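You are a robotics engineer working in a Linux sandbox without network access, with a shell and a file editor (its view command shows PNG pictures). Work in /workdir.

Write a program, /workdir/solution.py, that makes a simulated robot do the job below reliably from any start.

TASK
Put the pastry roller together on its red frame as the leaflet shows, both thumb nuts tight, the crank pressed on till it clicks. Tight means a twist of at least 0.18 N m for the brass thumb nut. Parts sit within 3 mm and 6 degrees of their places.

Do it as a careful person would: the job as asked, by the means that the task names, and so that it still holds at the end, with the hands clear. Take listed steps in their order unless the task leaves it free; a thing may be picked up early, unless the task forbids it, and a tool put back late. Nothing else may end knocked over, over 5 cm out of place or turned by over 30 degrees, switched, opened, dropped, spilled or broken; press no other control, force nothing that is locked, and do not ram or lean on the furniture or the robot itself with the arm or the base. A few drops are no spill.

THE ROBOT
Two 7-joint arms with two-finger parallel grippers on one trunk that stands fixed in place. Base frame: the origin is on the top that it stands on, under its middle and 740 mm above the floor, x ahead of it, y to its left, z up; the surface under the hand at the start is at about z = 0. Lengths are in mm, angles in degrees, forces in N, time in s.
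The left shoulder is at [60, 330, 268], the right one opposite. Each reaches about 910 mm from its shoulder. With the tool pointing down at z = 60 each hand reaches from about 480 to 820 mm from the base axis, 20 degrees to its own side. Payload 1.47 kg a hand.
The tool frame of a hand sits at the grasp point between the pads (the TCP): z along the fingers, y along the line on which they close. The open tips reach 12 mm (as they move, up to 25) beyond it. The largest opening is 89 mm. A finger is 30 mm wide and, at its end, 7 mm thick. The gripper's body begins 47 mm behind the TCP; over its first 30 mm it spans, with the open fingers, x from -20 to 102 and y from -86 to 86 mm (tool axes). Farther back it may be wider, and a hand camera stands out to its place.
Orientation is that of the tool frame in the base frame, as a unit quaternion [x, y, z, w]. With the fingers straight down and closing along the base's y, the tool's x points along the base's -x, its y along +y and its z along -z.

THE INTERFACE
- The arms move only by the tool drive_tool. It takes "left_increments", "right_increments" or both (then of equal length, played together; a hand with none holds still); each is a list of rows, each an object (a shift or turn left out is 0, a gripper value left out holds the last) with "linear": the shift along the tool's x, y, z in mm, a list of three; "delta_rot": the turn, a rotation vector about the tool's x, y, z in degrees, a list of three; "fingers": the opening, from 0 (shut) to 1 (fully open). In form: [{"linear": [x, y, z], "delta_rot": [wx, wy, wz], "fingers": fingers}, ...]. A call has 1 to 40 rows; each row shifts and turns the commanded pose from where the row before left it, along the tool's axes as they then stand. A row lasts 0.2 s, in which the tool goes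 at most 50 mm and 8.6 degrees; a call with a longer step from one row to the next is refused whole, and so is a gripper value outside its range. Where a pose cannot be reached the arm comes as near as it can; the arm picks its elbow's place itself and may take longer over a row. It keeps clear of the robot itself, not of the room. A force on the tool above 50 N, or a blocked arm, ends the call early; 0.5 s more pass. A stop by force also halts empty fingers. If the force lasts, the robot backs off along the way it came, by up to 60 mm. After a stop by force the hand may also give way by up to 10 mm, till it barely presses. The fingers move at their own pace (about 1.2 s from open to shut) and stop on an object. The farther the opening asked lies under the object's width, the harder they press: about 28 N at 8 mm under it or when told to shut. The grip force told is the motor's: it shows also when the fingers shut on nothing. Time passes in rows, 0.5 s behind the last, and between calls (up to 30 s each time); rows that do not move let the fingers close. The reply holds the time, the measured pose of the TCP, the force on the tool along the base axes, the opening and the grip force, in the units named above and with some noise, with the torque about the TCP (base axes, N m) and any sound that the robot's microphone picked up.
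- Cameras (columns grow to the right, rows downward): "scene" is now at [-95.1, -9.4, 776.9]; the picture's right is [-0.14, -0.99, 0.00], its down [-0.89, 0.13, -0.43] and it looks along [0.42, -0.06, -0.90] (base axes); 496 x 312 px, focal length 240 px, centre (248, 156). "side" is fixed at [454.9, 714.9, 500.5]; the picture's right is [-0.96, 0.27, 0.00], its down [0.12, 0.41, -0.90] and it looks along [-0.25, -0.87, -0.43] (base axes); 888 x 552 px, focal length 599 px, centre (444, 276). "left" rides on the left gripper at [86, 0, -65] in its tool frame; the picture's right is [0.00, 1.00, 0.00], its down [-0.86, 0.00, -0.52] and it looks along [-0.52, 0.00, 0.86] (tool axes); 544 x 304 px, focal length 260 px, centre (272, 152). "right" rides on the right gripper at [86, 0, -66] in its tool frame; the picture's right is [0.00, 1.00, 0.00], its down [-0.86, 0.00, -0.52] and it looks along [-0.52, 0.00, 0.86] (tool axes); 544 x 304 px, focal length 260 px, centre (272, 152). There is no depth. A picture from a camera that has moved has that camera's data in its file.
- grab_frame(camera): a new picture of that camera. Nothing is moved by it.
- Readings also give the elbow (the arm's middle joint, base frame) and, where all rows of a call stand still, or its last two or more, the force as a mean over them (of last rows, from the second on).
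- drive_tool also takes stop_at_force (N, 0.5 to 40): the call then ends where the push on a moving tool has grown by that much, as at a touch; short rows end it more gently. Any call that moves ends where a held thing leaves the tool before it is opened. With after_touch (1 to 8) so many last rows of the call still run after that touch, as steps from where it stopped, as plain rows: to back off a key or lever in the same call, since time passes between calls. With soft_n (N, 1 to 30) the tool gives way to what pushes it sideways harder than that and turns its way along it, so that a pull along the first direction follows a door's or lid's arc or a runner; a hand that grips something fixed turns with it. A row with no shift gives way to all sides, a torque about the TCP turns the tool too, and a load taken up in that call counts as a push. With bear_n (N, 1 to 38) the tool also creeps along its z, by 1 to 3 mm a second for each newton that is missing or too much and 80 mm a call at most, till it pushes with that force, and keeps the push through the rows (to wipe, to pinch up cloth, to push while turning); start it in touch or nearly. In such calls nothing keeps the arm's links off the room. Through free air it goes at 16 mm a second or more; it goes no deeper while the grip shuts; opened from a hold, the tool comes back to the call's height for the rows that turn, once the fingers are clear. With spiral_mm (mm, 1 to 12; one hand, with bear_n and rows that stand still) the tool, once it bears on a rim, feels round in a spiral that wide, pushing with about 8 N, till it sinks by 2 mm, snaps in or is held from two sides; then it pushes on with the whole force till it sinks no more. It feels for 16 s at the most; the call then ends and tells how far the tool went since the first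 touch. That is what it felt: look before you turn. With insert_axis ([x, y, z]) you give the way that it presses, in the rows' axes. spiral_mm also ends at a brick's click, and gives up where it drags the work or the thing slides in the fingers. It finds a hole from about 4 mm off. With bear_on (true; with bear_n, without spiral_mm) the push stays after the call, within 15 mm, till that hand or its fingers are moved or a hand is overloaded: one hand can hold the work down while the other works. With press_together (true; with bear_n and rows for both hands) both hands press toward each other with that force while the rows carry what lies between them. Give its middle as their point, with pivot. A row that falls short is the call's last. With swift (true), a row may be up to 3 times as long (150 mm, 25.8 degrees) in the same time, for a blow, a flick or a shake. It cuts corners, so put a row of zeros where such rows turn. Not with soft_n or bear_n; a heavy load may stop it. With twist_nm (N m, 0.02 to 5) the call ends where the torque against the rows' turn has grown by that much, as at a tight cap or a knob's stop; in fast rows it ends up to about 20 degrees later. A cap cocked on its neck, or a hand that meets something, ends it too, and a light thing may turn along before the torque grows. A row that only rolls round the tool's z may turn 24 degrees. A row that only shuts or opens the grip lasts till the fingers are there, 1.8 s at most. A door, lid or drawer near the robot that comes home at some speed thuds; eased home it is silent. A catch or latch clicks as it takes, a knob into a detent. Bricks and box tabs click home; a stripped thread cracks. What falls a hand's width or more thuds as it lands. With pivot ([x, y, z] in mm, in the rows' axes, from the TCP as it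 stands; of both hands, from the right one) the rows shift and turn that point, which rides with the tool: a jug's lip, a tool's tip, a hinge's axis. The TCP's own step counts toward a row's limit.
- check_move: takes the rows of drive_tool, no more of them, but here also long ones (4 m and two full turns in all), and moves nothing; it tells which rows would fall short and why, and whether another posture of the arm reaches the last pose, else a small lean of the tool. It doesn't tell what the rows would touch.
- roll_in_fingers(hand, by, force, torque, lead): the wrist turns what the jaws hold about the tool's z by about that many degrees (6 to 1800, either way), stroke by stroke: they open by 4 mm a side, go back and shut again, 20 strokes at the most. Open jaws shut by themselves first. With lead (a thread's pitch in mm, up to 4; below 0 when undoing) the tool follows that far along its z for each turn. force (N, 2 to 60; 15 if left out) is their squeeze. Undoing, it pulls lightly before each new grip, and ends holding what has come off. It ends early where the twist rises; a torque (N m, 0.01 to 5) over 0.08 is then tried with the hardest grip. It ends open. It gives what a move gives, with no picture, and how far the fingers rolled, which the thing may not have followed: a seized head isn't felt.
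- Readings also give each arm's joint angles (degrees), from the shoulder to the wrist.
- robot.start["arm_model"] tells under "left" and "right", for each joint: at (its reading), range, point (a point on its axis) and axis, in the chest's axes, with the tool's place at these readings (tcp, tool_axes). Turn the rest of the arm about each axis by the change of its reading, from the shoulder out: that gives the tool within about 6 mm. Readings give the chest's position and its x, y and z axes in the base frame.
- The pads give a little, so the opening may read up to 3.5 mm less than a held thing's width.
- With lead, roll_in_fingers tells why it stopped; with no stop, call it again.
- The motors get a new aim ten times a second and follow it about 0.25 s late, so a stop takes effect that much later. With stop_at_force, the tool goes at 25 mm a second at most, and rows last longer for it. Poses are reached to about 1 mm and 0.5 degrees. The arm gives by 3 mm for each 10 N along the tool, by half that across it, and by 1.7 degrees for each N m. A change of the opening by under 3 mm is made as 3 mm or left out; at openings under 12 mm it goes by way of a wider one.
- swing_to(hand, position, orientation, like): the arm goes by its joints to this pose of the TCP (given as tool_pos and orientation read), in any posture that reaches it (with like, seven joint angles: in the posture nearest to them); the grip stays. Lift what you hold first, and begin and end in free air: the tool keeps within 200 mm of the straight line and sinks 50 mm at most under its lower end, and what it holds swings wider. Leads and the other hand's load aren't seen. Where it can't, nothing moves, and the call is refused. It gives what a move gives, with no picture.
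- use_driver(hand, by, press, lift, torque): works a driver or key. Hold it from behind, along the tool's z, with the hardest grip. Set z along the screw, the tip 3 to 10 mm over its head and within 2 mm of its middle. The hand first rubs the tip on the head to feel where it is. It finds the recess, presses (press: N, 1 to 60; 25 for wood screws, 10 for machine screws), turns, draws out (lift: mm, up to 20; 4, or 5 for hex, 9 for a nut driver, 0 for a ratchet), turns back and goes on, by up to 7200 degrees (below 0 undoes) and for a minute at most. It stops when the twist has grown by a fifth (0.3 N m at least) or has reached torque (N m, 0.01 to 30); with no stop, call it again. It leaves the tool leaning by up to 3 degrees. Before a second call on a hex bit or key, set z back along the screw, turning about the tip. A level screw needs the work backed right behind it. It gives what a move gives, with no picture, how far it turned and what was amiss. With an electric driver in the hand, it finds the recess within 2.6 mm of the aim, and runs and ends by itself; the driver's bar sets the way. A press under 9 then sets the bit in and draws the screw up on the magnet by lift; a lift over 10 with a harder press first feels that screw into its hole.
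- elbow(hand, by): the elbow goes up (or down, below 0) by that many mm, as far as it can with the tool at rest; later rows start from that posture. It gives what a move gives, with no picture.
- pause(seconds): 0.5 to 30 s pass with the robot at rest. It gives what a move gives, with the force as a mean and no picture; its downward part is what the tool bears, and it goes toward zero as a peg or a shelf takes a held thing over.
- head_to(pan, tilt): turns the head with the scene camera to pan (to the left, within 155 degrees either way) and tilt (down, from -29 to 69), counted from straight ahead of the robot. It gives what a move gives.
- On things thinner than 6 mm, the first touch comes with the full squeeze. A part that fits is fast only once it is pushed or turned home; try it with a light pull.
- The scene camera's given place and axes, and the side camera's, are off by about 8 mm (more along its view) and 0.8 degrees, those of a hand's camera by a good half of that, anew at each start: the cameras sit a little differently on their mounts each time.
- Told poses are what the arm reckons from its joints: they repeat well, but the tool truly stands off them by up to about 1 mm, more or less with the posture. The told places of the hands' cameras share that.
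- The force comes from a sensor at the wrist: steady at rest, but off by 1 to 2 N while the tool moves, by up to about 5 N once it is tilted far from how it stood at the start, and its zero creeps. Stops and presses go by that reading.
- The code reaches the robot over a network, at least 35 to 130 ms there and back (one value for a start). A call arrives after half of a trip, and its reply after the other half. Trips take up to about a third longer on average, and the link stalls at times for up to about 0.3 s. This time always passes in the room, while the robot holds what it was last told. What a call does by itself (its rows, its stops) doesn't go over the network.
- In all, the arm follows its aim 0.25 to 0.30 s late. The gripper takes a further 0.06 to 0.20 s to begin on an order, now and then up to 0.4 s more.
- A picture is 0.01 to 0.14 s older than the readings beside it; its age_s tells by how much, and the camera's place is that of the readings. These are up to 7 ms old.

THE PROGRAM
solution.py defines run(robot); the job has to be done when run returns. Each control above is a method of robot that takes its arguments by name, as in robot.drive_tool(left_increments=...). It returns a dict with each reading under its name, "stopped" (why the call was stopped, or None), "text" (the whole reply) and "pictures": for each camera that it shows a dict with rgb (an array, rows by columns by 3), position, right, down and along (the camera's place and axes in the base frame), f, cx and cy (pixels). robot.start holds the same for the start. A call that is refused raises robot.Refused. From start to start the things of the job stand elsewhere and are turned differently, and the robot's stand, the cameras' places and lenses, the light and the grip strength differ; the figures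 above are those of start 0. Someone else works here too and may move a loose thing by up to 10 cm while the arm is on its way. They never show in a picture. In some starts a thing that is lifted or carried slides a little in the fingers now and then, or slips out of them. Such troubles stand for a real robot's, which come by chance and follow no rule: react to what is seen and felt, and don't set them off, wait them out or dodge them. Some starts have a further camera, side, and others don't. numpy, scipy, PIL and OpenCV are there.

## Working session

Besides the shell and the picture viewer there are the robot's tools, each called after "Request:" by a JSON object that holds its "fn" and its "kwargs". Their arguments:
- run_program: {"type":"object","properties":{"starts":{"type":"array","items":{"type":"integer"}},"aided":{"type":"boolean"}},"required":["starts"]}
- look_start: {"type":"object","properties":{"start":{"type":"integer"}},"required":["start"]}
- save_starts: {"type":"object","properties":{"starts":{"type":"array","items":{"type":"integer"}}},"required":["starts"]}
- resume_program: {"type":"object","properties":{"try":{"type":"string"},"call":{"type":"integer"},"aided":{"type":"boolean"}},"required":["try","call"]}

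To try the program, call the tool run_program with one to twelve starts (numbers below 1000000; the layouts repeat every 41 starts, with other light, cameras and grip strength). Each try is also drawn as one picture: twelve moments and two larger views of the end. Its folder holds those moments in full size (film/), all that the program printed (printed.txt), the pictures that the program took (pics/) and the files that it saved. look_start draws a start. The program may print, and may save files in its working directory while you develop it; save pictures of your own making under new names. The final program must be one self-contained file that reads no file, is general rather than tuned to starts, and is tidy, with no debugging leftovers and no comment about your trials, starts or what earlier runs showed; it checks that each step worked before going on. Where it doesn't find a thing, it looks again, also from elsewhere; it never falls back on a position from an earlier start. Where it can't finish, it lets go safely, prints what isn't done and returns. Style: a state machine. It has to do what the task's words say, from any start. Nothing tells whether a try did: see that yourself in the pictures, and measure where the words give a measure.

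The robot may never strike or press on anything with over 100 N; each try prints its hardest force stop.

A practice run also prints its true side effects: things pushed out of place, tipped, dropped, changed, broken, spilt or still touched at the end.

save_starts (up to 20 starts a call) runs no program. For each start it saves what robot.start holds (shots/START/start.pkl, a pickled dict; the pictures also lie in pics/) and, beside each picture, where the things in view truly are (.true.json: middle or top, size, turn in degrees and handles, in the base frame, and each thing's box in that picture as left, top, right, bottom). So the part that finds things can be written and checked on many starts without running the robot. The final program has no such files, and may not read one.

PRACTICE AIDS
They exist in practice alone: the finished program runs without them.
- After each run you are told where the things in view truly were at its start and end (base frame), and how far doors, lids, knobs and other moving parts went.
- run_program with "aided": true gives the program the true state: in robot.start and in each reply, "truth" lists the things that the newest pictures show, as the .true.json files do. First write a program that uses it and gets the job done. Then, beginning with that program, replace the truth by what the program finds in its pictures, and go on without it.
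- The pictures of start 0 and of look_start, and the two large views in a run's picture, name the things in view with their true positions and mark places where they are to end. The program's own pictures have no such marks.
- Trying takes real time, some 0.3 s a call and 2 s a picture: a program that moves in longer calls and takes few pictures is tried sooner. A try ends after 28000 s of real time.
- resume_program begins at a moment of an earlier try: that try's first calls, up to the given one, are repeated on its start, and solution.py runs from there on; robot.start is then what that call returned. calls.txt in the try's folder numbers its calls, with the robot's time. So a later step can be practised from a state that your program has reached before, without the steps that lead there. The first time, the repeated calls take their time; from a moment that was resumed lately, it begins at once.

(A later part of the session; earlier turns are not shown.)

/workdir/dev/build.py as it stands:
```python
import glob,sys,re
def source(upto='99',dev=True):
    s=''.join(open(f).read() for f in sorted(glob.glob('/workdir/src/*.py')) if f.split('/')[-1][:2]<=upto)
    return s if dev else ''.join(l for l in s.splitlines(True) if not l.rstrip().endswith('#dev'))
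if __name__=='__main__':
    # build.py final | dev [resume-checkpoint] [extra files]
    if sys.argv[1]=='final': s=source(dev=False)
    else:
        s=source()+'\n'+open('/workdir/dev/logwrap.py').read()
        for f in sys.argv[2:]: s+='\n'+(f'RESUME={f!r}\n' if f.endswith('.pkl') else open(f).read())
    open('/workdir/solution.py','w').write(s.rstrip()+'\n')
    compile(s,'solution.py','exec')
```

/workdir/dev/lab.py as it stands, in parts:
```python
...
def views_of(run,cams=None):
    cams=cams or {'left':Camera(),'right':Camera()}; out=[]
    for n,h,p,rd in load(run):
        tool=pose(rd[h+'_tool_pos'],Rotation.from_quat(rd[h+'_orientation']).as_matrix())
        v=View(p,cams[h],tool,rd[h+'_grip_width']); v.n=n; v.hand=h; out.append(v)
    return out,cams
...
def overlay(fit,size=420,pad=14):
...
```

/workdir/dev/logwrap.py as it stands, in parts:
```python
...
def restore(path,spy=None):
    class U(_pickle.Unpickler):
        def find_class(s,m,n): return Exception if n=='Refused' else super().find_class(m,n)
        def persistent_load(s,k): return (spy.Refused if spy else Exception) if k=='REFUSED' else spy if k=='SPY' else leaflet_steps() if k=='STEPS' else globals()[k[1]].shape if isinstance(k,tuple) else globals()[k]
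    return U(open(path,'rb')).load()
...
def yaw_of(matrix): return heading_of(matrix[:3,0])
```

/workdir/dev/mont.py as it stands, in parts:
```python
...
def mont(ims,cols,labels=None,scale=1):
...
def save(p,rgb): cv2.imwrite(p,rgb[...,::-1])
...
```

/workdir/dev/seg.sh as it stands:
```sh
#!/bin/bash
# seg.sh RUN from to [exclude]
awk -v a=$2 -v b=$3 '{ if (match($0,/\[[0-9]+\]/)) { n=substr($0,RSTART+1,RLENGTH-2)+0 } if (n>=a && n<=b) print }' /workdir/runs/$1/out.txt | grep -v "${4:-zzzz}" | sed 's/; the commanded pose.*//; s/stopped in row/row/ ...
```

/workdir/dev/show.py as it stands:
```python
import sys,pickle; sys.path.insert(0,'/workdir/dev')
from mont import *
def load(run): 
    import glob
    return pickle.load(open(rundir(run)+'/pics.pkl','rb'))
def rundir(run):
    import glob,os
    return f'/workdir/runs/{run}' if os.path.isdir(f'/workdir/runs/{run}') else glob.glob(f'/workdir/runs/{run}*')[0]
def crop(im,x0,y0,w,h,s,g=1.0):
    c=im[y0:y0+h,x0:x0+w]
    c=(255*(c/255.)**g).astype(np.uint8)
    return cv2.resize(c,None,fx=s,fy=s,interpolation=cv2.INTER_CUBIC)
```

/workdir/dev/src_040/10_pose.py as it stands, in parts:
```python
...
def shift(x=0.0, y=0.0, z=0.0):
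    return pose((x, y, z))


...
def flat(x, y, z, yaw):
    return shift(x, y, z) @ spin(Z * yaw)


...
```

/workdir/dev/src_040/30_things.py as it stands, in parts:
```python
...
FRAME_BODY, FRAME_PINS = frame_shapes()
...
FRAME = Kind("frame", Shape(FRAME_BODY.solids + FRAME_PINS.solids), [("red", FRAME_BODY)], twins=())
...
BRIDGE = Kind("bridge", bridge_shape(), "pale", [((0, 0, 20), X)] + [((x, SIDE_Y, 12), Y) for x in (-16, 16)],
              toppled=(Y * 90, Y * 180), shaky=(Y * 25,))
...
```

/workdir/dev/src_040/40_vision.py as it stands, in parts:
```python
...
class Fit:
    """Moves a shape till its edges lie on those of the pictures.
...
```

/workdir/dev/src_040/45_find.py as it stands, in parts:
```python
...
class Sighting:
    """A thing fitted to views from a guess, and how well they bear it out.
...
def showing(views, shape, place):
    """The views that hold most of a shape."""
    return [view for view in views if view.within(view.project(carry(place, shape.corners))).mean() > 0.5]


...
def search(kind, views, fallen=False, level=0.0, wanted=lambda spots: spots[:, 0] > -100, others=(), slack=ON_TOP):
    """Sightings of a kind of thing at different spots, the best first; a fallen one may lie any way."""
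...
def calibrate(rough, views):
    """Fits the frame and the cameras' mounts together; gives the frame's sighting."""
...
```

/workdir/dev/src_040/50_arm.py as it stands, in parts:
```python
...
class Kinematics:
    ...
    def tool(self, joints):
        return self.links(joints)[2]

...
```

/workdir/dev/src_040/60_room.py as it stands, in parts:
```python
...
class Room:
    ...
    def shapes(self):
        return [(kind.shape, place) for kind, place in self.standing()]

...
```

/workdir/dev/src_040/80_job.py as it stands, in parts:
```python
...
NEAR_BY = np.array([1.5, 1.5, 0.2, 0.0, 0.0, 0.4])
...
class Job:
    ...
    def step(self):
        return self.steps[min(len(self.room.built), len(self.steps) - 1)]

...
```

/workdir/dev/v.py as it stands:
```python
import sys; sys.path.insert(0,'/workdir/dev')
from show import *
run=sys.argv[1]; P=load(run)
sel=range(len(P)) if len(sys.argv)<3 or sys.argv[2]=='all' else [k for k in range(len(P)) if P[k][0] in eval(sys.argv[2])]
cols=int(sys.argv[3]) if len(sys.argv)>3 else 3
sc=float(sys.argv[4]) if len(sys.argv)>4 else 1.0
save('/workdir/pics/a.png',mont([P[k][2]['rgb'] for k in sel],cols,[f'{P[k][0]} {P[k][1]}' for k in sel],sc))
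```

View /workdir/pics/a.png

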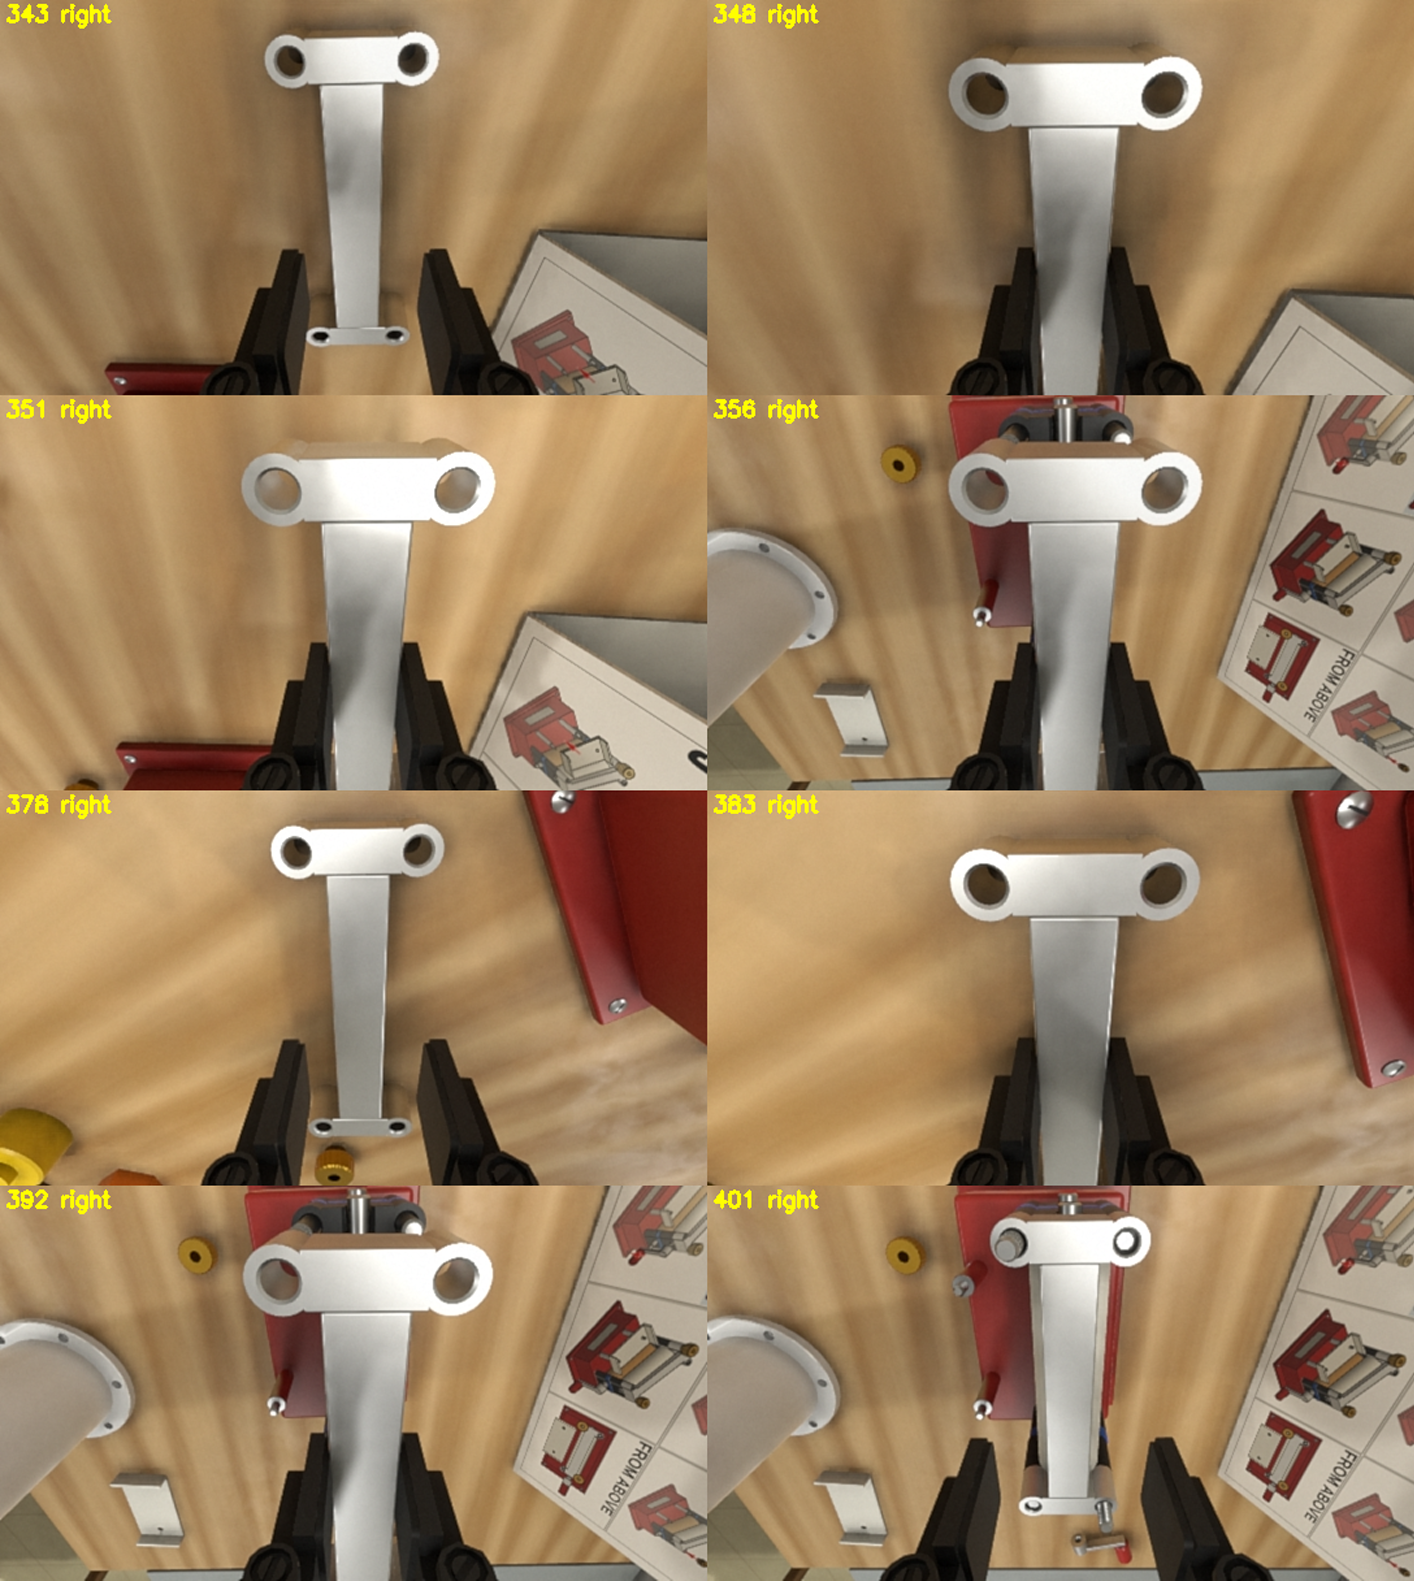

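```bash
cd /workdir; for d in runs/039* runs/040*; do echo -n "${d:5} "; awk '/== grasp \(bridge\)/{f=1} f&&/gripped/{printf "%s | ", $0} f&&/ target /{print $0; f=0}' $d/out.txt | head -1 | sed 's/  */ /g' | cut -c1-200; done; grep " frame " runs/040_start70/out.txt | head -1; cat > dev/t_w.py <<'E'
exec(open('/workdir/dev/lab.py').read())
run='040_start70'
job=restore(f'/workdir/runs/{run}/cp/0351_offer.pkl'); cams={h:a.camera for h,a in job.arms.items()}
V,_=views_of(run,cams); V={v.n:v for v in V}
ims=[]
for n in (348,356):
    v=V[n]; fit=Fit(BRIDGE.shape,v.tool@job.hold,[v],(1.5,1.5,1.5,1,1,1),reaches=(5,3,1.5,1.5)); print(fit.moved,fit.support); ims+=overlay(fit,600)
vs=[V[354],V[356]]
for v in vs: v.load=[(BRIDGE.shape,v.tool@job.hold)]
frame=job.room.frame
fit=Fit(FRAME_PINS,frame,vs,NEAR_BY,frame@shift(*job.step.place[:3,3]),job.room.shapes()[1:]+[(FRAME_BODY,frame)],reaches=(6,4,2.5,1.5)); print(fit.moved,fit.support,fit.seen); ims+=overlay(fit,600)
save('/workdir/pics/a.png',mont(ims,4,['']*len(ims),1.0))
print(cams['right'].error)
E
python3 dev/t_w.py; sed -n 1,58p src/40_vision.py; sed -n 125,207p src/40_vision.py
```

```text
039_start118  [392] gripped 21.9 [-0.4 0.1 0.3] [ 0.85 -0.12 0.02 -0. -0. -0.25] [0.73 0.68 0.5 ] | [400] target [0.05 0.11 0.08 0. 0. 0.21] [0.79 0.14]
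039_start150  [406] gripped 14.7 [0.4 0.6 0.7] [ 0.23 -1.06 0.08 -0. -0. -0.36] [0.84 0.61 0.42] | [428] gripped 22.1 [ 0.1 -0.1 0. ] [-0.35 -0.11 0.03 -0. 0. 0.14] [0.63 0.52 0.5 ] | [436] target [-0.42 0.58 -0.0
039_start41  [335] gripped 22.0 [-0.2 0.4 0.7] [ 0.34 -0.01 0.02 0. 0. 0.28] [0.67 0.66 0.49] | [344] target [-0.12 -0.13 0.05 -0. 0. 0.13] [0.65 0.17]
039_start43  [353] gripped 22.0 [-0.4 -0.2 0.3] [-0.19 -0.21 -0.01 0. 0. 0.01] [0.78 0.67 0.51] | [361] target [-0.25 -0.14 0.14 0. 0. -0.07] [0.71 0.15]
039_start44  [343] gripped 22.0 [ 0.4 0.1 -0.3] [ 0.05 -0.43 -0.02 0. -0. 0.14] [0.72 0.68 0.49] | [353] target [-0.19 -0.26 -0.04 0. 0. -0.03] [0.81 0.15]
039_start45  [312] gripped 22.0 [ 0.1 -0.6 -0.2] [ 0.05 0.05 0.24 -0. 0. 0.08] [0.69 0.66 0.55] | [336] gripped 22.0 [-0.4 -1.2 0.8] [-0.32 -0.1 0.03 -0. -0. 0.11] [0.69 0.68 0.49] | [344] target [ 0.06 0.08 -0.0
039_start46  [334] gripped 21.9 [-0.5 0.4 1.7] [-0.89 -0.34 0.04 0. -0. 0.72] [0.65 0.58 0.49] | [345] target [-0.51 -1.61 0.15 0. 0. 0.11] [0.74 0.17]
039_start48  [362] gripped 22.1 [ 0.2 -0.3 0.4] [ 0.47 -0.18 0.01 -0. 0. 0.07] [0.54 0.46 0.51] | [370] target [ 0.92 -0.51 -0.01 -0. 0. 0.76] [0.53 0.14]
039_start50  [358] gripped 22.0 [-0.2 -0.5 -0.3] [ 0. 0.37 0.03 -0. -0. 0.19] [0.68 0.84 0.49] | [367] target [-0.35 -0.67 0.09 0. 0. 0.22] [0.72 0.17]
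039_start52  [368] gripped 22.0 [-0.1 0.2 0. ] [-0.6 0.18 -0.01 0. -0. 0.12] [0.73 0.57 0.49] | [376] target [ 0.15 -0.09 -0.05 0. 0. 0.05] [0.77 0.16]
039_start53  [477] gripped 22.0 [-0.8 -0.1 1.6] [ 0.04 0.45 0.03 -0. -0. -0.05] [0.66 0.66 0.5 ] | [485] target [-0.07 -0.1 0.1 0. 0. -0.11] [0.75 0.12]
039_start55  [492] gripped 22.0 [-0.8 0.3 0. ] [ 0.42 -0.12 0.06 -0. -0. -0.32] [0.54 0.55 0.5 ] | [500] target [-0.25 -0.34 0.08 0. 0. -0.19] [0.61 0.16]
040_start56  [309] gripped 21.9 [-0.3 -0.5 -0.2] [ 0. -0.97 -0.04 -0. -0. 0.08] [0.66 0.69 0.51] | [319] target [-0.17 -0.28 0. -0. 0. 0.06] [0.7 0.14]
040_start57  [373] gripped 22.0 [-0.3 0.2 0.5] [ 0.94 -0. -0.06 0. 0. -0.05] [0.7 0.61 0.31] | [382] target [ 0.24 0.25 -0.01 0. 0. 0.04] [0.55 0.11]
040_start58  [342] gripped 22.0 [ 0.1 -0.6 0.2] [-0.6 0.86 0.02 -0. -0. 0.53] [0.54 0.8 0.5 ] | [351] target [ 0.11 -0.16 0.05 -0. 0. 0.64] [0.75 0.14]
040_start61  [372] gripped 22.0 [-0.2 -0.3 1.3] [ 0.06 0.27 0.02 0. -0. 0.27] [0.71 0.7 0.49] | [382] target [ 0.25 -0.02 0.03 -0. 0. 0.18] [0.76 0.18]
040_start62  [329] gripped 22.0 [ 0.4 0.2 -0.3] [-0.02 0.11 -0. -0. -0. -0.01] [0.77 0.71 0.49] | [357] gripped 22.0 [ 0.3 0. -0.2] [-0.05 0.79 0.03 -0. -0. -0.1 ] [0.71 0.72 0.49] | [365] target [-0.32 0.23 0.02
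040_start64  [355] gripped 21.9 [ 0.3 -0.4 0.2] [ 0.01 -0.34 -0.01 -0. -0. 0.52] [0.62 0.55 0.49] | [365] target [-0.04 -0.25 0.05 0. 0. 0.07] [0.68 0.17]
040_start65 040_start66  [388] gripped 22.0 [-0.2 1. -0.4] [ 0.57 -0.19 0.03 0. 0. -0.12] [0.63 0.51 0.5 ] | [397] target [ 0.09 -0.32 0.03 0. -0. -0.29] [0.69 0.13]
040_start67  [566] gripped 22.0 [-0.5 -1. 0.9] [-1.1 0.45 0.05 -0. -0. -0.43] [0.61 0.57 0.51] | [575] target [-1.02 1. -0.04 0. 0. -0.34] [0.6 0.16]
040_start69  [310] gripped 22.0 [-0.1 0.1 0.3] [-0.84 -0.42 -0.04 -0. -0. 0.83] [0.63 0.59 0.49] | [320] target [ 1.93 0.27 -0.08 -0. -0. 0.07] [0.76 0.15]
040_start70  [348] gripped 22.1 [0.1 0.2 0.6] [ 1.84 0.47 -0.01 -0. 0. 0.82] [0.14 0.26 0.52] | [356] target [-0.18 3.16 -0.01 -0. 0. -0.95] [0.7 0.19]
040_start72  [338] gripped 22.1 [-0.2 -0.3 0.4] [-0.3 -0.28 -0.02 -0. -0. 0.38] [0.7 0.68 0.49] | [348] target [ 0.38 -0.19 0.02 0. 0. -0.12] [0.67 0.15]
  [46] frame [ 340.48 -260.58   -0.  ] -0.42 0.67 [ 1.5   3.59  6.27  0.36 -0.39  0.77] [ 2.68 -5.64 -0.31 -0.79 -1.46  0.42]
[ 0.78  0.33 -0.4  -0.06 -0.   -1.65] 0.6223731622260179
[ 0.85  0.37 -0.17 -0.04  0.13 -1.57] 0.7770177867806001
[-0.18  3.16 -0.01 -0.    0.   -0.95] 0.6965152213555172 0.18781302170283806
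[ 2.68 -5.64 -0.31 -0.79 -1.46  0.42]


# ---------------------------------------------------------------- pictures

CAMERA_IN_TOOL = pose((86.3, 0, -66), np.array([[0, 1, 0], [-0.8566, 0, -0.516], [-0.516, 0, 0.8566]]).T)
MOUNT_SLACK = np.array([3.0, 3.0, 6.0, 0.6, 0.6, 0.6])
HEADING_STEP = 15


class Camera:
    """What is learnt about a hand camera: how it truly sits, and how the wooden top looks in it."""

    def __init__(self):
        self.error = np.zeros(6)
        self.calibrated = False
        self.wood = None


def grown(mask, pixels):
    size = 2 * abs(pixels) + 1
    change = cv2.dilate if pixels > 0 else cv2.erode
    return change(mask.astype(np.uint8), cv2.getStructuringElement(cv2.MORPH_ELLIPSE, (size, size))) > 0


def sample(image, pixels):
    pixels = pixels.astype(np.float32)
    return cv2.remap(image, pixels[..., 0], pixels[..., 1], cv2.INTER_LINEAR, borderMode=cv2.BORDER_REPLICATE)


class View:
    """One picture of a hand camera."""

    def __init__(self, picture, camera, tool, opening):
        self.focal, self.centre = picture["f"], np.array([picture["cx"], picture["cy"]]) - 0.5
        self.rgb = np.asarray(picture["rgb"])
        self.size = self.rgb.shape[:2]
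        self.camera, self.tool, self.opening = camera, tool, opening
        self.load = []

    @property
    def eye(self):
        return self.tool @ CAMERA_IN_TOOL @ nudge(self.camera.error)

    def project(self, points):
        local = carry(inverse(self.eye), points)
        return local[..., :2] / np.maximum(local[..., 2:], 12.0) * self.focal + self.centre

    def ground(self, pixels, height):
        """Where the rays of pixels meet a level plane."""
        eye = self.eye
        rays = (np.asarray(pixels, float) - self.centre) / self.focal @ eye[:3, :2].T + eye[:3, 2]
        return eye[:3, 3] + rays * (height - eye[2, 3]) / np.minimum(rays[..., 2:], -0.05)

    def within(self, pixels, rim=2):
        return np.all((pixels >= rim) & (pixels <= np.array(self.size[::-1]) - 1 - rim), -1)

    def paint(self, shape, place):
        """The mask of the pixels that a shape covers."""
        grey = change.mean(2, keepdims=True)
        contrast = np.sqrt(grey[..., 0] ** 2 + 4 * np.mean((change - grey) ** 2, 2)).astype(float)
        peaks = (contrast[:, 1:-1] >= contrast[:, 2:]) & (contrast[:, 1:-1] > contrast[:, :-2])
        merit = peaks * contrast[:, 1:-1] * np.exp(-0.5 * (steps[1:-1] / (0.6 * reach)) ** 2)
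        rows, best = np.arange(len(pixels)), merit.argmax(1) + 1
        before, peak, after = (contrast[rows, best + k] for k in (-1, 0, 1))
        fine = np.clip(0.25 * (before - after) / np.minimum(before - 2 * peak + after, -1e-6), -0.5, 0.5)
        return steps[best] + fine, np.where(merit.max(1) > 0, peak, 0.0)


# ---------------------------------------------------------------- fitting shapes to pictures

class Edges:
    """The edges of a shape that show in a view, and the edges of the picture that lie next to them."""

    def __init__(self, shape, place, view, blocked, others, reach, colour):
        eye = view.eye
        distance = norm(carry(place, shape.middle) - eye[:3, 3])
        step = 2.0 ** np.clip(round(math.log2(3.0 * distance / view.focal)), 0, 2)
        points, tangents, out, shows = shape.edges(carry(inverse(place), eye[:3, 3]), step)
        points, tangents, self.outline = carry(place, points), tangents @ place[:3, :3].T, norm(out) > 0
        pixels = view.project(points)
        self.expected = np.sum(shows & self.outline)
        shows &= (self.outline | (colour is None)) & view.within(pixels, 3) & (carry(inverse(eye), points)[:, 2] > 30)
        shows[shows] = ~blocked[tuple(np.round(pixels[shows]).astype(int).T[::-1])]
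        for other, at in [*others, *view.load]:
            shows[shows] = ~other.hides(carry(inverse(at), points[shows]), carry(inverse(at), eye[:3, 3]))
        self.points, self.pixels, self.outline = points[shows], pixels[shows], self.outline[shows]
        self.normals = unit(view.project(self.points + 0.1 * tangents[shows]) - self.pixels)[:, ::-1] * (-1, 1)
        self.local = carry(inverse(eye), self.points)
        rate = view.focal / self.local[:, 2:]
        depthward = -np.sum(self.normals * self.local[:, :2], 1, keepdims=True) / self.local[:, 2:]
        self.slope = rate * np.hstack([self.normals, depthward])
        self.offsets, self.contrast = (view.seek_edges(self.pixels, self.normals, reach, colour) if shows.any()
                                       else np.zeros((2, 0)))
        self.view = view

    def by_pose(self, pivot):
        """How the edges move in the picture as the shape is nudged about a pivot."""
        slope = self.slope @ (inverse(pivot) @ self.view.eye)[:3, :3].T
        return np.hstack([slope, np.radians(np.cross(carry(inverse(pivot), self.points), slope))])

    def by_mount(self):
        return -np.hstack([self.slope, np.radians(np.cross(self.local, self.slope))])


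class Fit:
    """Moves a shape till its edges lie on those of the pictures.

    The slack tells how far it may be shifted along and turned about the pivot's axes.  The
    others are shapes that may hide it.  The given cameras' mounts are fitted too.
    """

    def __init__(self, shape, guess, views, slack, pivot=None, others=(), reaches=(4, 2.5, 1.5, 1.5), cameras=(),
                 margin=2, colour=None):
        pivot = shift(*carry(guess, shape.middle)) if pivot is None else pivot
        slack = np.concatenate([np.maximum(slack, 1e-4)] + [MOUNT_SLACK] * len(cameras))
        state = np.concatenate([np.zeros(6)] + [camera.error for camera in cameras])
        masks = [view.fingers(margin if view.camera.calibrated else 14) for view in views]
        self.place = guess
        for reach in reaches:
            self.edges = [Edges(shape, self.place, view, mask, others, reach, colour)
                          for view, mask in zip(views, masks)]
            slopes = np.vstack([np.hstack([edges.by_pose(pivot @ shift(*state[:3]))]
                                          + [edges.by_mount() * (edges.view.camera is camera) for camera in cameras])
                                for edges in self.edges])
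            offsets, contrast, outline = (np.concatenate([getattr(edges, name) for edges in self.edges])
                                          for name in ("offsets", "contrast", "outline"))
            trust = np.clip((contrast - 0.15) / 0.6, 0, 1) * np.where(outline, 1.0, 0.5) / 0.8 ** 2
            change = np.zeros(len(state))
            for _ in range(8):
                weighted = slopes.T * (trust / (1 + ((offsets - slopes @ change) / (0.3 * reach)) ** 2))
                change = np.linalg.solve(weighted @ slopes + np.diag(slack ** -2.0),
                                         weighted @ offsets - state / slack ** 2)
            state += change
            self.place = pivot @ nudge(state[:6]) @ inverse(pivot) @ guess
            for k, camera in enumerate(cameras):
                camera.error = state[6 * k + 6:6 * k + 12].copy()
        met = np.clip((contrast - 0.15) / 0.3, 0, 1) * np.exp(-((offsets - slopes @ change) / 0.9) ** 4)
        self.moved = state[:6]
        self.seen = outline.sum() / max(sum(edges.expected for edges in self.edges), 1)
        self.support = met[outline].sum() / (outline.sum() + 2)
        self.detail = met[~outline].sum() / ((~outline).sum() + 2)
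```

View /workdir/pics/a.png

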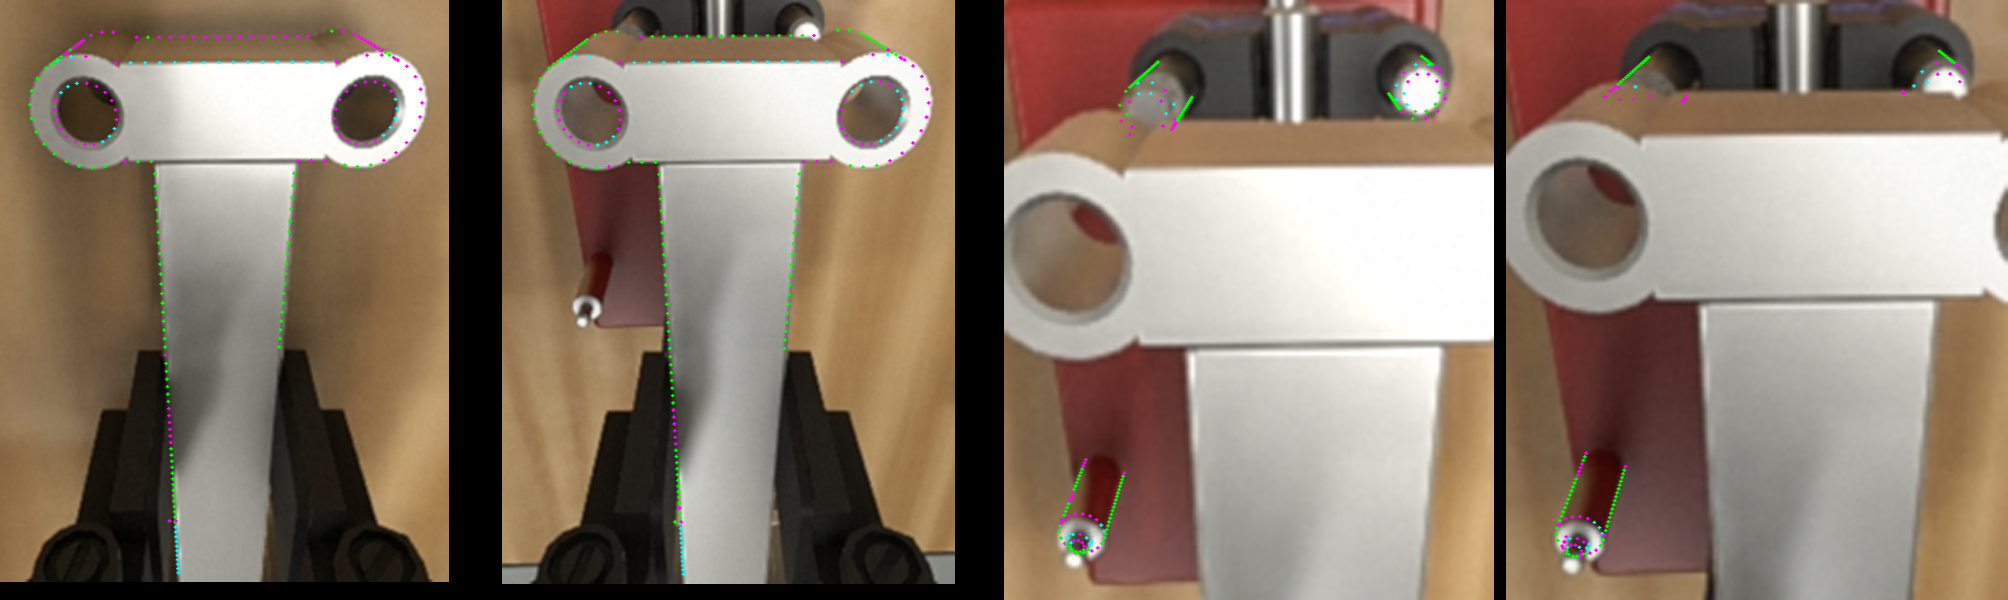

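```bash
cd /workdir; cat dev/t_fing.py | head -40; dev/seg.sh 040_start70 0 50 "sighting" 200; grep -h "\] frame " runs/039*/out.txt runs/040*/out.txt | sed 's/  */ /g' | cut -c1-150; python3 dev/v.py 040_start70 "range(47)" 3 0.9
```

```text
exec(open('/workdir/dev/lab.py').read())
ims=[]
V,c=views_of('016_start5'); [v.tones for v in V]
F=search(FRAME,V[:6],FRAME.rests)[0]; calibrate(F.place,showing(V,FRAME.shape,F.place))
def prof(v,X0):
    tip=tip_reach(v.opening); sc=5
    b,y=np.mgrid[-5:90:1/sc,-70:70:1/sc]
    P=np.stack([0*y+X0,y,tip-b],-1)
    im=sample((255*(v.rgb/255.)**0.6).astype(np.uint8),v.project(carry(v.tool,P)))
    im[~v.within(v.project(carry(v.tool,P)))]=60
    for k in range(0,90,10): cv2.line(im,(0,(k+5)*sc),(700,(k+5)*sc),(0,255,0),1); cv2.putText(im,str(k),(2,(k+5)*sc-2),0,.45,(0,255,255))
    for k in range(-40,41,10):
        u=int((70+k+np.sign(k)*v.opening/2)*sc); cv2.line(im,(u,0),(u,500),(0,255,0),1)
    return im
ims.append(prof(V[0],15)); ims.append(prof(V[0],10))
V2,c2=views_of('015_start0'); print([(v.n,v.hand,v.opening) for v in V2])
for v in V2:
    if v.opening>25: ims.append(prof(v,15)); break
p=start(0)['pictures']['side']['rgb']; ims.append(crop(p,290,0,140,175,3,0.6))
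save('/workdir/pics/a.png',mont(ims,2))
[0] t=0 == survey (lower left bearing block)
[15] t=18 == calibrate (lower left bearing block)
 [16] travel right [ 300. -700. 330.] 278
 [18] travel left [ 308.95 -260.93 242.03] 277
 [21] TEXT left hand out of reach, approached as far as the arm can: row 1
 [23] travel left [ 319.55 -271.53 242.03] 243
 [27] travel left [ 330.15 -260.93 242.03] 242
 [33] travel right [ 319.55 -250.33 242.03] 330
 [37] travel right [ 330.15 -260.93 242.03] 242
 [41] travel right [ 319.55 -271.53 242.03] 242
 [43] TEXT right hand out of reach, approached as far as the arm can: row 1
 [45] TEXT right hand out of reach, approached as far as the arm can: row 1
 [46] frame [ 340.48 -260.58 -0. ] -0.42 0.67 [ 1.5 3.59 6.27 0.36 -0.39 0.77] [ 2.68 -5.64 -0.31 -0.79 -1.46 0.42]
[46] t=62 == choose (lower left bearing block)
 [46] try lower left bearing block True right 0.02 [ 461.28 -232.84 15. ] [ 0. 0. -1.] 32 
 [47] travel right [ 461.28 -232.84 148. ] 242
[48] t=96 == approach (lower left bearing block)
 [49] confirm bearing block [ 459.15 -233.93 14.77] [-2.1 -1.14 -0.12 0. -0. -0.1 ] [0.88 0.88 0.9 0.79 1. 0.95 1. ]
 [44] frame [ 290.44 -110.75 -0. ] -0.52 0.83 [-2.51 -0.15 -2.92 0.23 0.35 0.64] [ 3.29 -2.5 -2.32 0.34 -0.08 0.49]
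 [46] frame [ 340.19 -259.95 0. ] -0.1 0.86 [-1.11 0.69 12.19 0.08 0.18 0.18] [ 2.28 0.41 -2.98 0.54 0.4 0.24]
 [45] frame [289.98 -60.17 -0. ] -0.0 0.86 [-3.13 5.62 -7.6 0.31 -0.21 0.46] [-8.04 0.02 -1.93 0.05 0.01 -0.5 ]
 [46] frame [ 340.21 -260.14 0. ] 0.01 0.87 [ -2.57 -2.17 -10.76 -0.09 0.08 0.23] [-3.06 3.48 -6.74 0.32 0.03 -0.07]
 [45] frame [ 340.23 -359.92 0. ] 0.05 0.91 [-0.33 -4.46 3.65 -0.5 -0.6 0.19] [-3.43 -0.56 -4.98 0.19 0.02 0.1 ]
 [43] frame [339.44 -60.14 -0. ] -0.01 0.9 [ 3.37 -0.26 2.42 0.11 -0.27 -0.28] [-3.16 2.75 -1.49 -0.15 -0.14 -0.12]
 [46] frame [ 341.24 -109.67 0. ] 0.29 0.78 [-4.26 -0.41 -0.89 0.44 -0.18 -0.67] [-4.42 -3.49 6.88 -0.62 0.31 0.01]
 [43] frame [340.1 -60.51 -0. ] -0.12 0.82 [-1.13 1.23 -0.68 0.41 0.07 0.5 ] [ 0.17 -2.18 3.55 -0.14 -0.27 0.93]
 [44] frame [340.63 -59.83 0. ] 0.02 0.76 [-2.96 -1.13 -6.04 -0.15 -0.26 -0.34] [ 0.23 2.74 5.34 -0.4 0.68 -0.03]
 [45] frame [ 339.97 -260.24 0. ] -0.03 0.9 [ 0.76 0.46 -2.49 -0.54 0.3 -0.07] [-2.8 -1.44 -8.43 -0.32 0.19 -0.02]
 [43] frame [339.8 -60.38 -0. ] -0.11 0.9 [-3.59 1.48 3.9 -0.41 -0.36 0.09] [ 1.23 -3.06 -1.03 0.19 -0.36 -0.12]
 [49] frame [290.37 -9.92 0. ] 0.01 0.86 [ 1.37 -0.77 -2.81 -0.08 -0.09 -0.69] [-2.09 -6.38 3.03 -0.12 0.01 -0.03]
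 [44] frame [340.11 -60.08 -0. ] -0.07 0.89 [ 0.47 1.9 4.91 -0.35 0.05 0.37] [-2.97 5.32 8.65 0.12 -0.08 -0.36]
 [43] frame [340.49 -59.28 0. ] 0.06 0.77 [ 1.46 -1.65 -3.25 -0.58 0.21 -0.1 ] [ 2.19 3.26 6.91 -0.31 0.13 0.08]
 [43] frame [339.3 -59.23 -0. ] 0.45 0.74 [-0.3 2.68 1.34 -0.1 -0.51 -0.19] [-3.49 3.17 0.04 0.97 -0.14 -0.14]
 [45] frame [290.02 -60.1 -0. ] 0.16 0.85 [-3.89 -5.9 -8.93 0.15 0.69 -0.01] [-3.11 2.75 6.45 -0.33 0.08 -0.09]
 [43] frame [340.48 -60.45 0. ] -0.11 0.87 [-4.79 -4.85 -3.02 -0.5 -0.3 0.01] [-0.73 -1.27 10.7 -0.19 -0.21 -0.12]
 [45] frame [290.38 -60.08 0. ] 0.22 0.78 [-2.41 -2.82 -6.14 0.35 -0.06 -0.3 ] [-1.34 -1.69 10.38 -0.46 0.61 -0.59]
 [47] frame [289.93 -10.06 -0. ] 0.04 0.84 [ 1.89 -1.89 -6.9 -0.28 0.39 -0.56] [-0.2 -0.43 -0.82 -0.4 -0.04 0.16]
 [47] frame [289.77 -10.2 0. ] 0.16 0.76 [ 1.96 3.39 4.53 0. -0.44 -0.23] [ 2.63 2.06 -3.58 0.42 0.06 -0.15]
 [46] frame [ 340.32 -260.19 -0. ] -0.09 0.82 [ -3.11 -0.32 -10.44 0.03 0.28 -0.1 ] [-1.45 2.54 -6.95 -0.17 -0.67 0.06]
 [46] frame [ 339.99 -159.6 0. ] 0.8 0.79 [-3.92 -2.47 -4.61 -0.06 0.25 -0.61] [ 3.63 0.04 -2.3 -0.18 0.89 -0.64]
 [46] frame [ 340.48 -260.58 -0. ] -0.42 0.67 [ 1.5 3.59 6.27 0.36 -0.39 0.77] [ 2.68 -5.64 -0.31 -0.79 -1.46 0.42]
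 [45] frame [289.87 -9.9 -0. ] 0.25 0.81 [ 5.61 1.24 2.98 -0.41 0.42 -0.6 ] [ 0.54 -4.5 -4.55 0.72 -0.43 0.58]
```

View /workdir/pics/a.png

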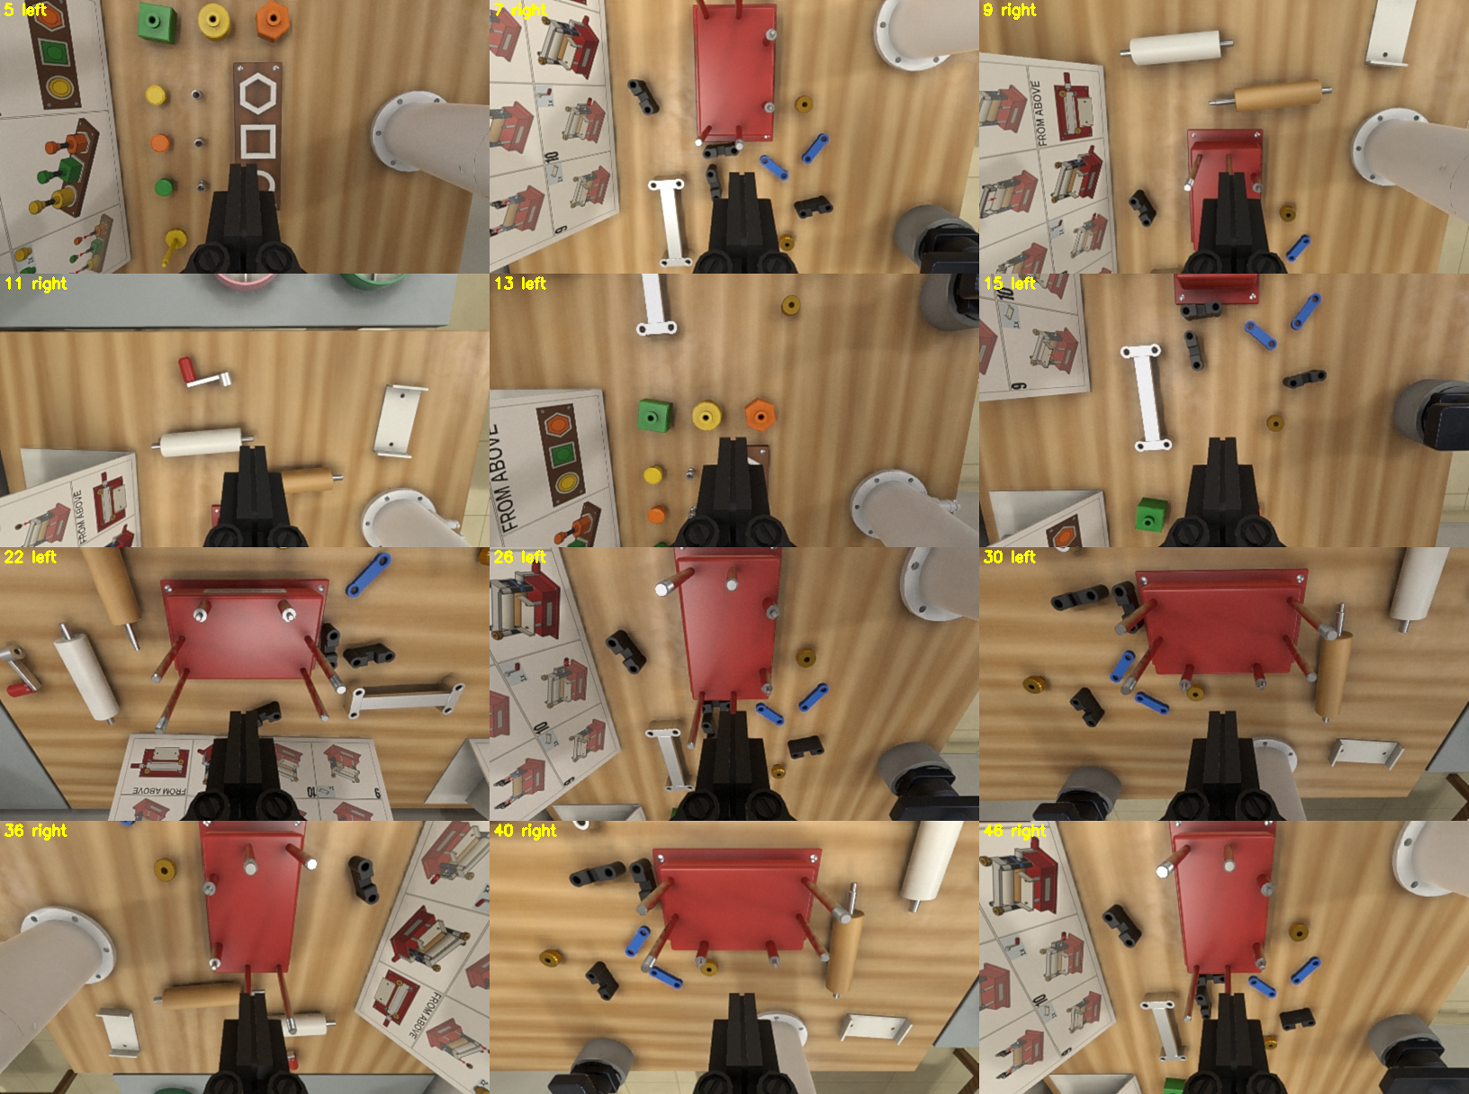

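```bash
cd /workdir; cat > dev/t_w.py <<'E'
exec(open('/workdir/dev/lab.py').read())
import copy
for run,fxy in (('040_start70',(340,-260)),('040_start69',(340,-160)),('040_start58',(340,-60))):
    V,c=views_of(run); V=[v for v in V if v.n<=49][:12]; [v.tones for v in V]
    F=search(FRAME,V[:6])[0]; S=showing(V,FRAME.shape,F.place)
    s=calibrate(F.place,S); print(run,[v.n for v in S],V[0].focal,V[1].focal,s.place[:3,3],yaw_of(s.place),s.fit.support,c['left'].error,c['right'].error)
    print(' per view support',[round(Fit(FRAME.shape,s.place,[v],np.zeros(6),reaches=(1.5,),margin=4).support,2) for v in S])
    cams=list(c.values()); place=s.place
    for it in range(3):
        s2=Sighting(FRAME,place,S,(30,30,0,0,0,8),reaches=(4,2.5,1.5,1.5,1.5),cameras=cams,margin=4); place=s2.place
        print('  again',place[:3,3],round(yaw_of(place),2),round(s2.fit.support,2),c['left'].error,c['right'].error)
    for v in S:
        own=copy.deepcopy(v.camera); keep=v.camera; v.camera=own
        f=Fit(FRAME.shape,flat(*fxy,0,0),[v],np.zeros(6),reaches=(6,4,2.5,1.5,1.5,1.5),cameras=[own],margin=4); v.camera=keep
        print('   ',v.n,v.hand,round(f.support,2),own.error)
E
python3 dev/t_w.py
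```

```text
040_start70 [7, 9, 22, 26, 30, 36, 40, 46] 259.6 259.6 [ 340.48 -260.58   -0.  ] -0.4167431494524413 0.669304282531478 [ 1.5   3.59  6.27  0.36 -0.39  0.77] [ 2.68 -5.64 -0.31 -0.79 -1.46  0.42]
 per view support [np.float64(0.6), np.float64(0.64), np.float64(0.89), np.float64(0.7), np.float64(0.83), np.float64(0.32), np.float64(0.53), np.float64(0.47)]
  again [ 340.41 -260.49    0.  ] -0.27 0.7 [ 1.2   3.63  6.29  0.36 -0.29  0.62] [-1.04 -1.36  0.14  0.04 -0.81  0.12]
  again [ 340.41 -260.49    0.  ] -0.26 0.71 [ 1.19  3.63  6.28  0.37 -0.29  0.61] [-1.08 -1.32  0.04  0.04 -0.8   0.11]
  again [ 340.41 -260.49    0.  ] -0.26 0.71 [ 1.17  3.64  6.29  0.37 -0.28  0.61] [-1.1  -1.31  0.03  0.04 -0.79  0.11]
    7 right 0.9 [-2.83 -1.24  1.46 -0.3  -0.48  0.01]
    9 right 0.94 [-4.13 -0.37  1.75 -0.04 -0.28  0.1 ]
    22 left 0.9 [ 0.91  3.7   6.11  0.48 -0.1   0.41]
    26 left 0.74 [ 2.01  2.53  6.43  0.05 -0.26  0.38]
    30 left 0.85 [ 0.39  3.96  6.48  0.32 -0.2   0.29]
    36 right 0.77 [-3.32 -1.7   0.64 -0.25  0.03  0.21]
    40 right 0.82 [-3.58 -1.42  0.63  0.01 -0.18  0.18]
    46 right 0.86 [-3.87 -1.21  1.13 -0.25 -0.3   0.19]
040_start69 [7, 15, 22, 26, 30, 36, 41, 46] 259.6 259.6 [ 339.99 -159.6     0.  ] 0.7999391653067982 0.7938583599828056 [-3.92 -2.47 -4.61 -0.06  0.25 -0.61] [ 3.63  0.04 -2.3  -0.18  0.89 -0.64]
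 per view support [np.float64(0.89), np.float64(0.88), np.float64(0.93), np.float64(0.89), np.float64(0.83), np.float64(0.58), np.float64(0.87), np.float64(0.43)]
  again [ 340.01 -159.6     0.  ] 0.81 0.79 [-3.97 -2.45 -4.61 -0.05  0.26 -0.62] [ 3.65  0.04 -2.31 -0.18  0.88 -0.64]
  again [ 340.   -159.59    0.  ] 0.82 0.79 [-3.94 -2.48 -4.6  -0.06  0.26 -0.63] [ 3.63  0.04 -2.31 -0.19  0.89 -0.65]
  again [ 340.   -159.59    0.  ] 0.83 0.79 [-3.98 -2.47 -4.59 -0.06  0.26 -0.63] [ 3.66  0.04 -2.31 -0.19  0.88 -0.65]
    7 right 0.93 [ 4.47 -0.73 -2.21 -0.27  0.84  0.29]
    15 left 0.95 [-1.82 -1.27 -4.25  0.15 -0.3   0.14]
    22 left 0.95 [-2.04 -1.86 -4.25  0.04 -0.28  0.03]
    26 left 0.93 [-2.87 -2.53 -4.27 -0.06 -0.16  0.09]
    30 left 0.91 [-1.74 -2.69 -4.92 -0.01 -0.27  0.13]
    36 right 0.85 [ 5.32 -0.69 -3.16 -0.1   0.26  0.17]
    41 right 0.9 [ 6.17 -0.15 -2.73 -0.3   0.26  0.17]
    46 right 0.88 [ 6.86 -1.14 -3.02 -0.39  0.4   0.23]
040_start58 [7, 15, 21, 25, 29, 35, 39, 43] 259.6 259.6 [339.3  -59.23  -0.  ] 0.4481729227778901 0.7404165946392764 [-0.3   2.68  1.34 -0.1  -0.51 -0.19] [-3.49  3.17  0.04  0.97 -0.14 -0.14]
 per view support [np.float64(0.9), np.float64(0.8), np.float64(0.83), np.float64(0.79), np.float64(0.77), np.float64(0.46), np.float64(0.7), np.float64(0.81)]
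  again [339.33 -59.49  -0.  ] 0.03 0.72 [ 0.18  2.64  1.34 -0.1  -0.66  0.17] [-2.63  0.85 -0.9   0.46 -0.21 -0.19]
  again [339.34 -59.49  -0.  ] -0.08 0.74 [ 0.27  2.65  1.33 -0.1  -0.7   0.28] [-2.28  0.29 -1.21  0.33 -0.25 -0.19]
  again [339.34 -59.48  -0.  ] -0.08 0.74 [ 0.27  2.66  1.33 -0.1  -0.7   0.28] [-2.26  0.32 -1.24  0.34 -0.25 -0.2 ]
    7 right 0.96 [-2.2   0.9  -0.37  0.44 -0.33  0.22]
    15 left 0.89 [-0.69  1.94  1.94 -0.19 -0.61  0.07]
    21 left 0.86 [-0.43  2.69  1.75 -0.22 -0.73  0.17]
    25 left 0.81 [-0.05  2.08  0.82 -0.18 -0.83  0.16]
    29 left 0.88 [ 0.17  2.68  0.84  0.05 -0.47  0.36]
    35 right 0.95 [-1.84  0.53 -0.48  0.43 -0.31  0.25]
    39 right 0.78 [-2.38 -0.42 -0.74  0.22 -0.44  0.39]
    43 right 0.92 [-2.14  0.72 -0.54  0.4  -0.38  0.4 ]
```

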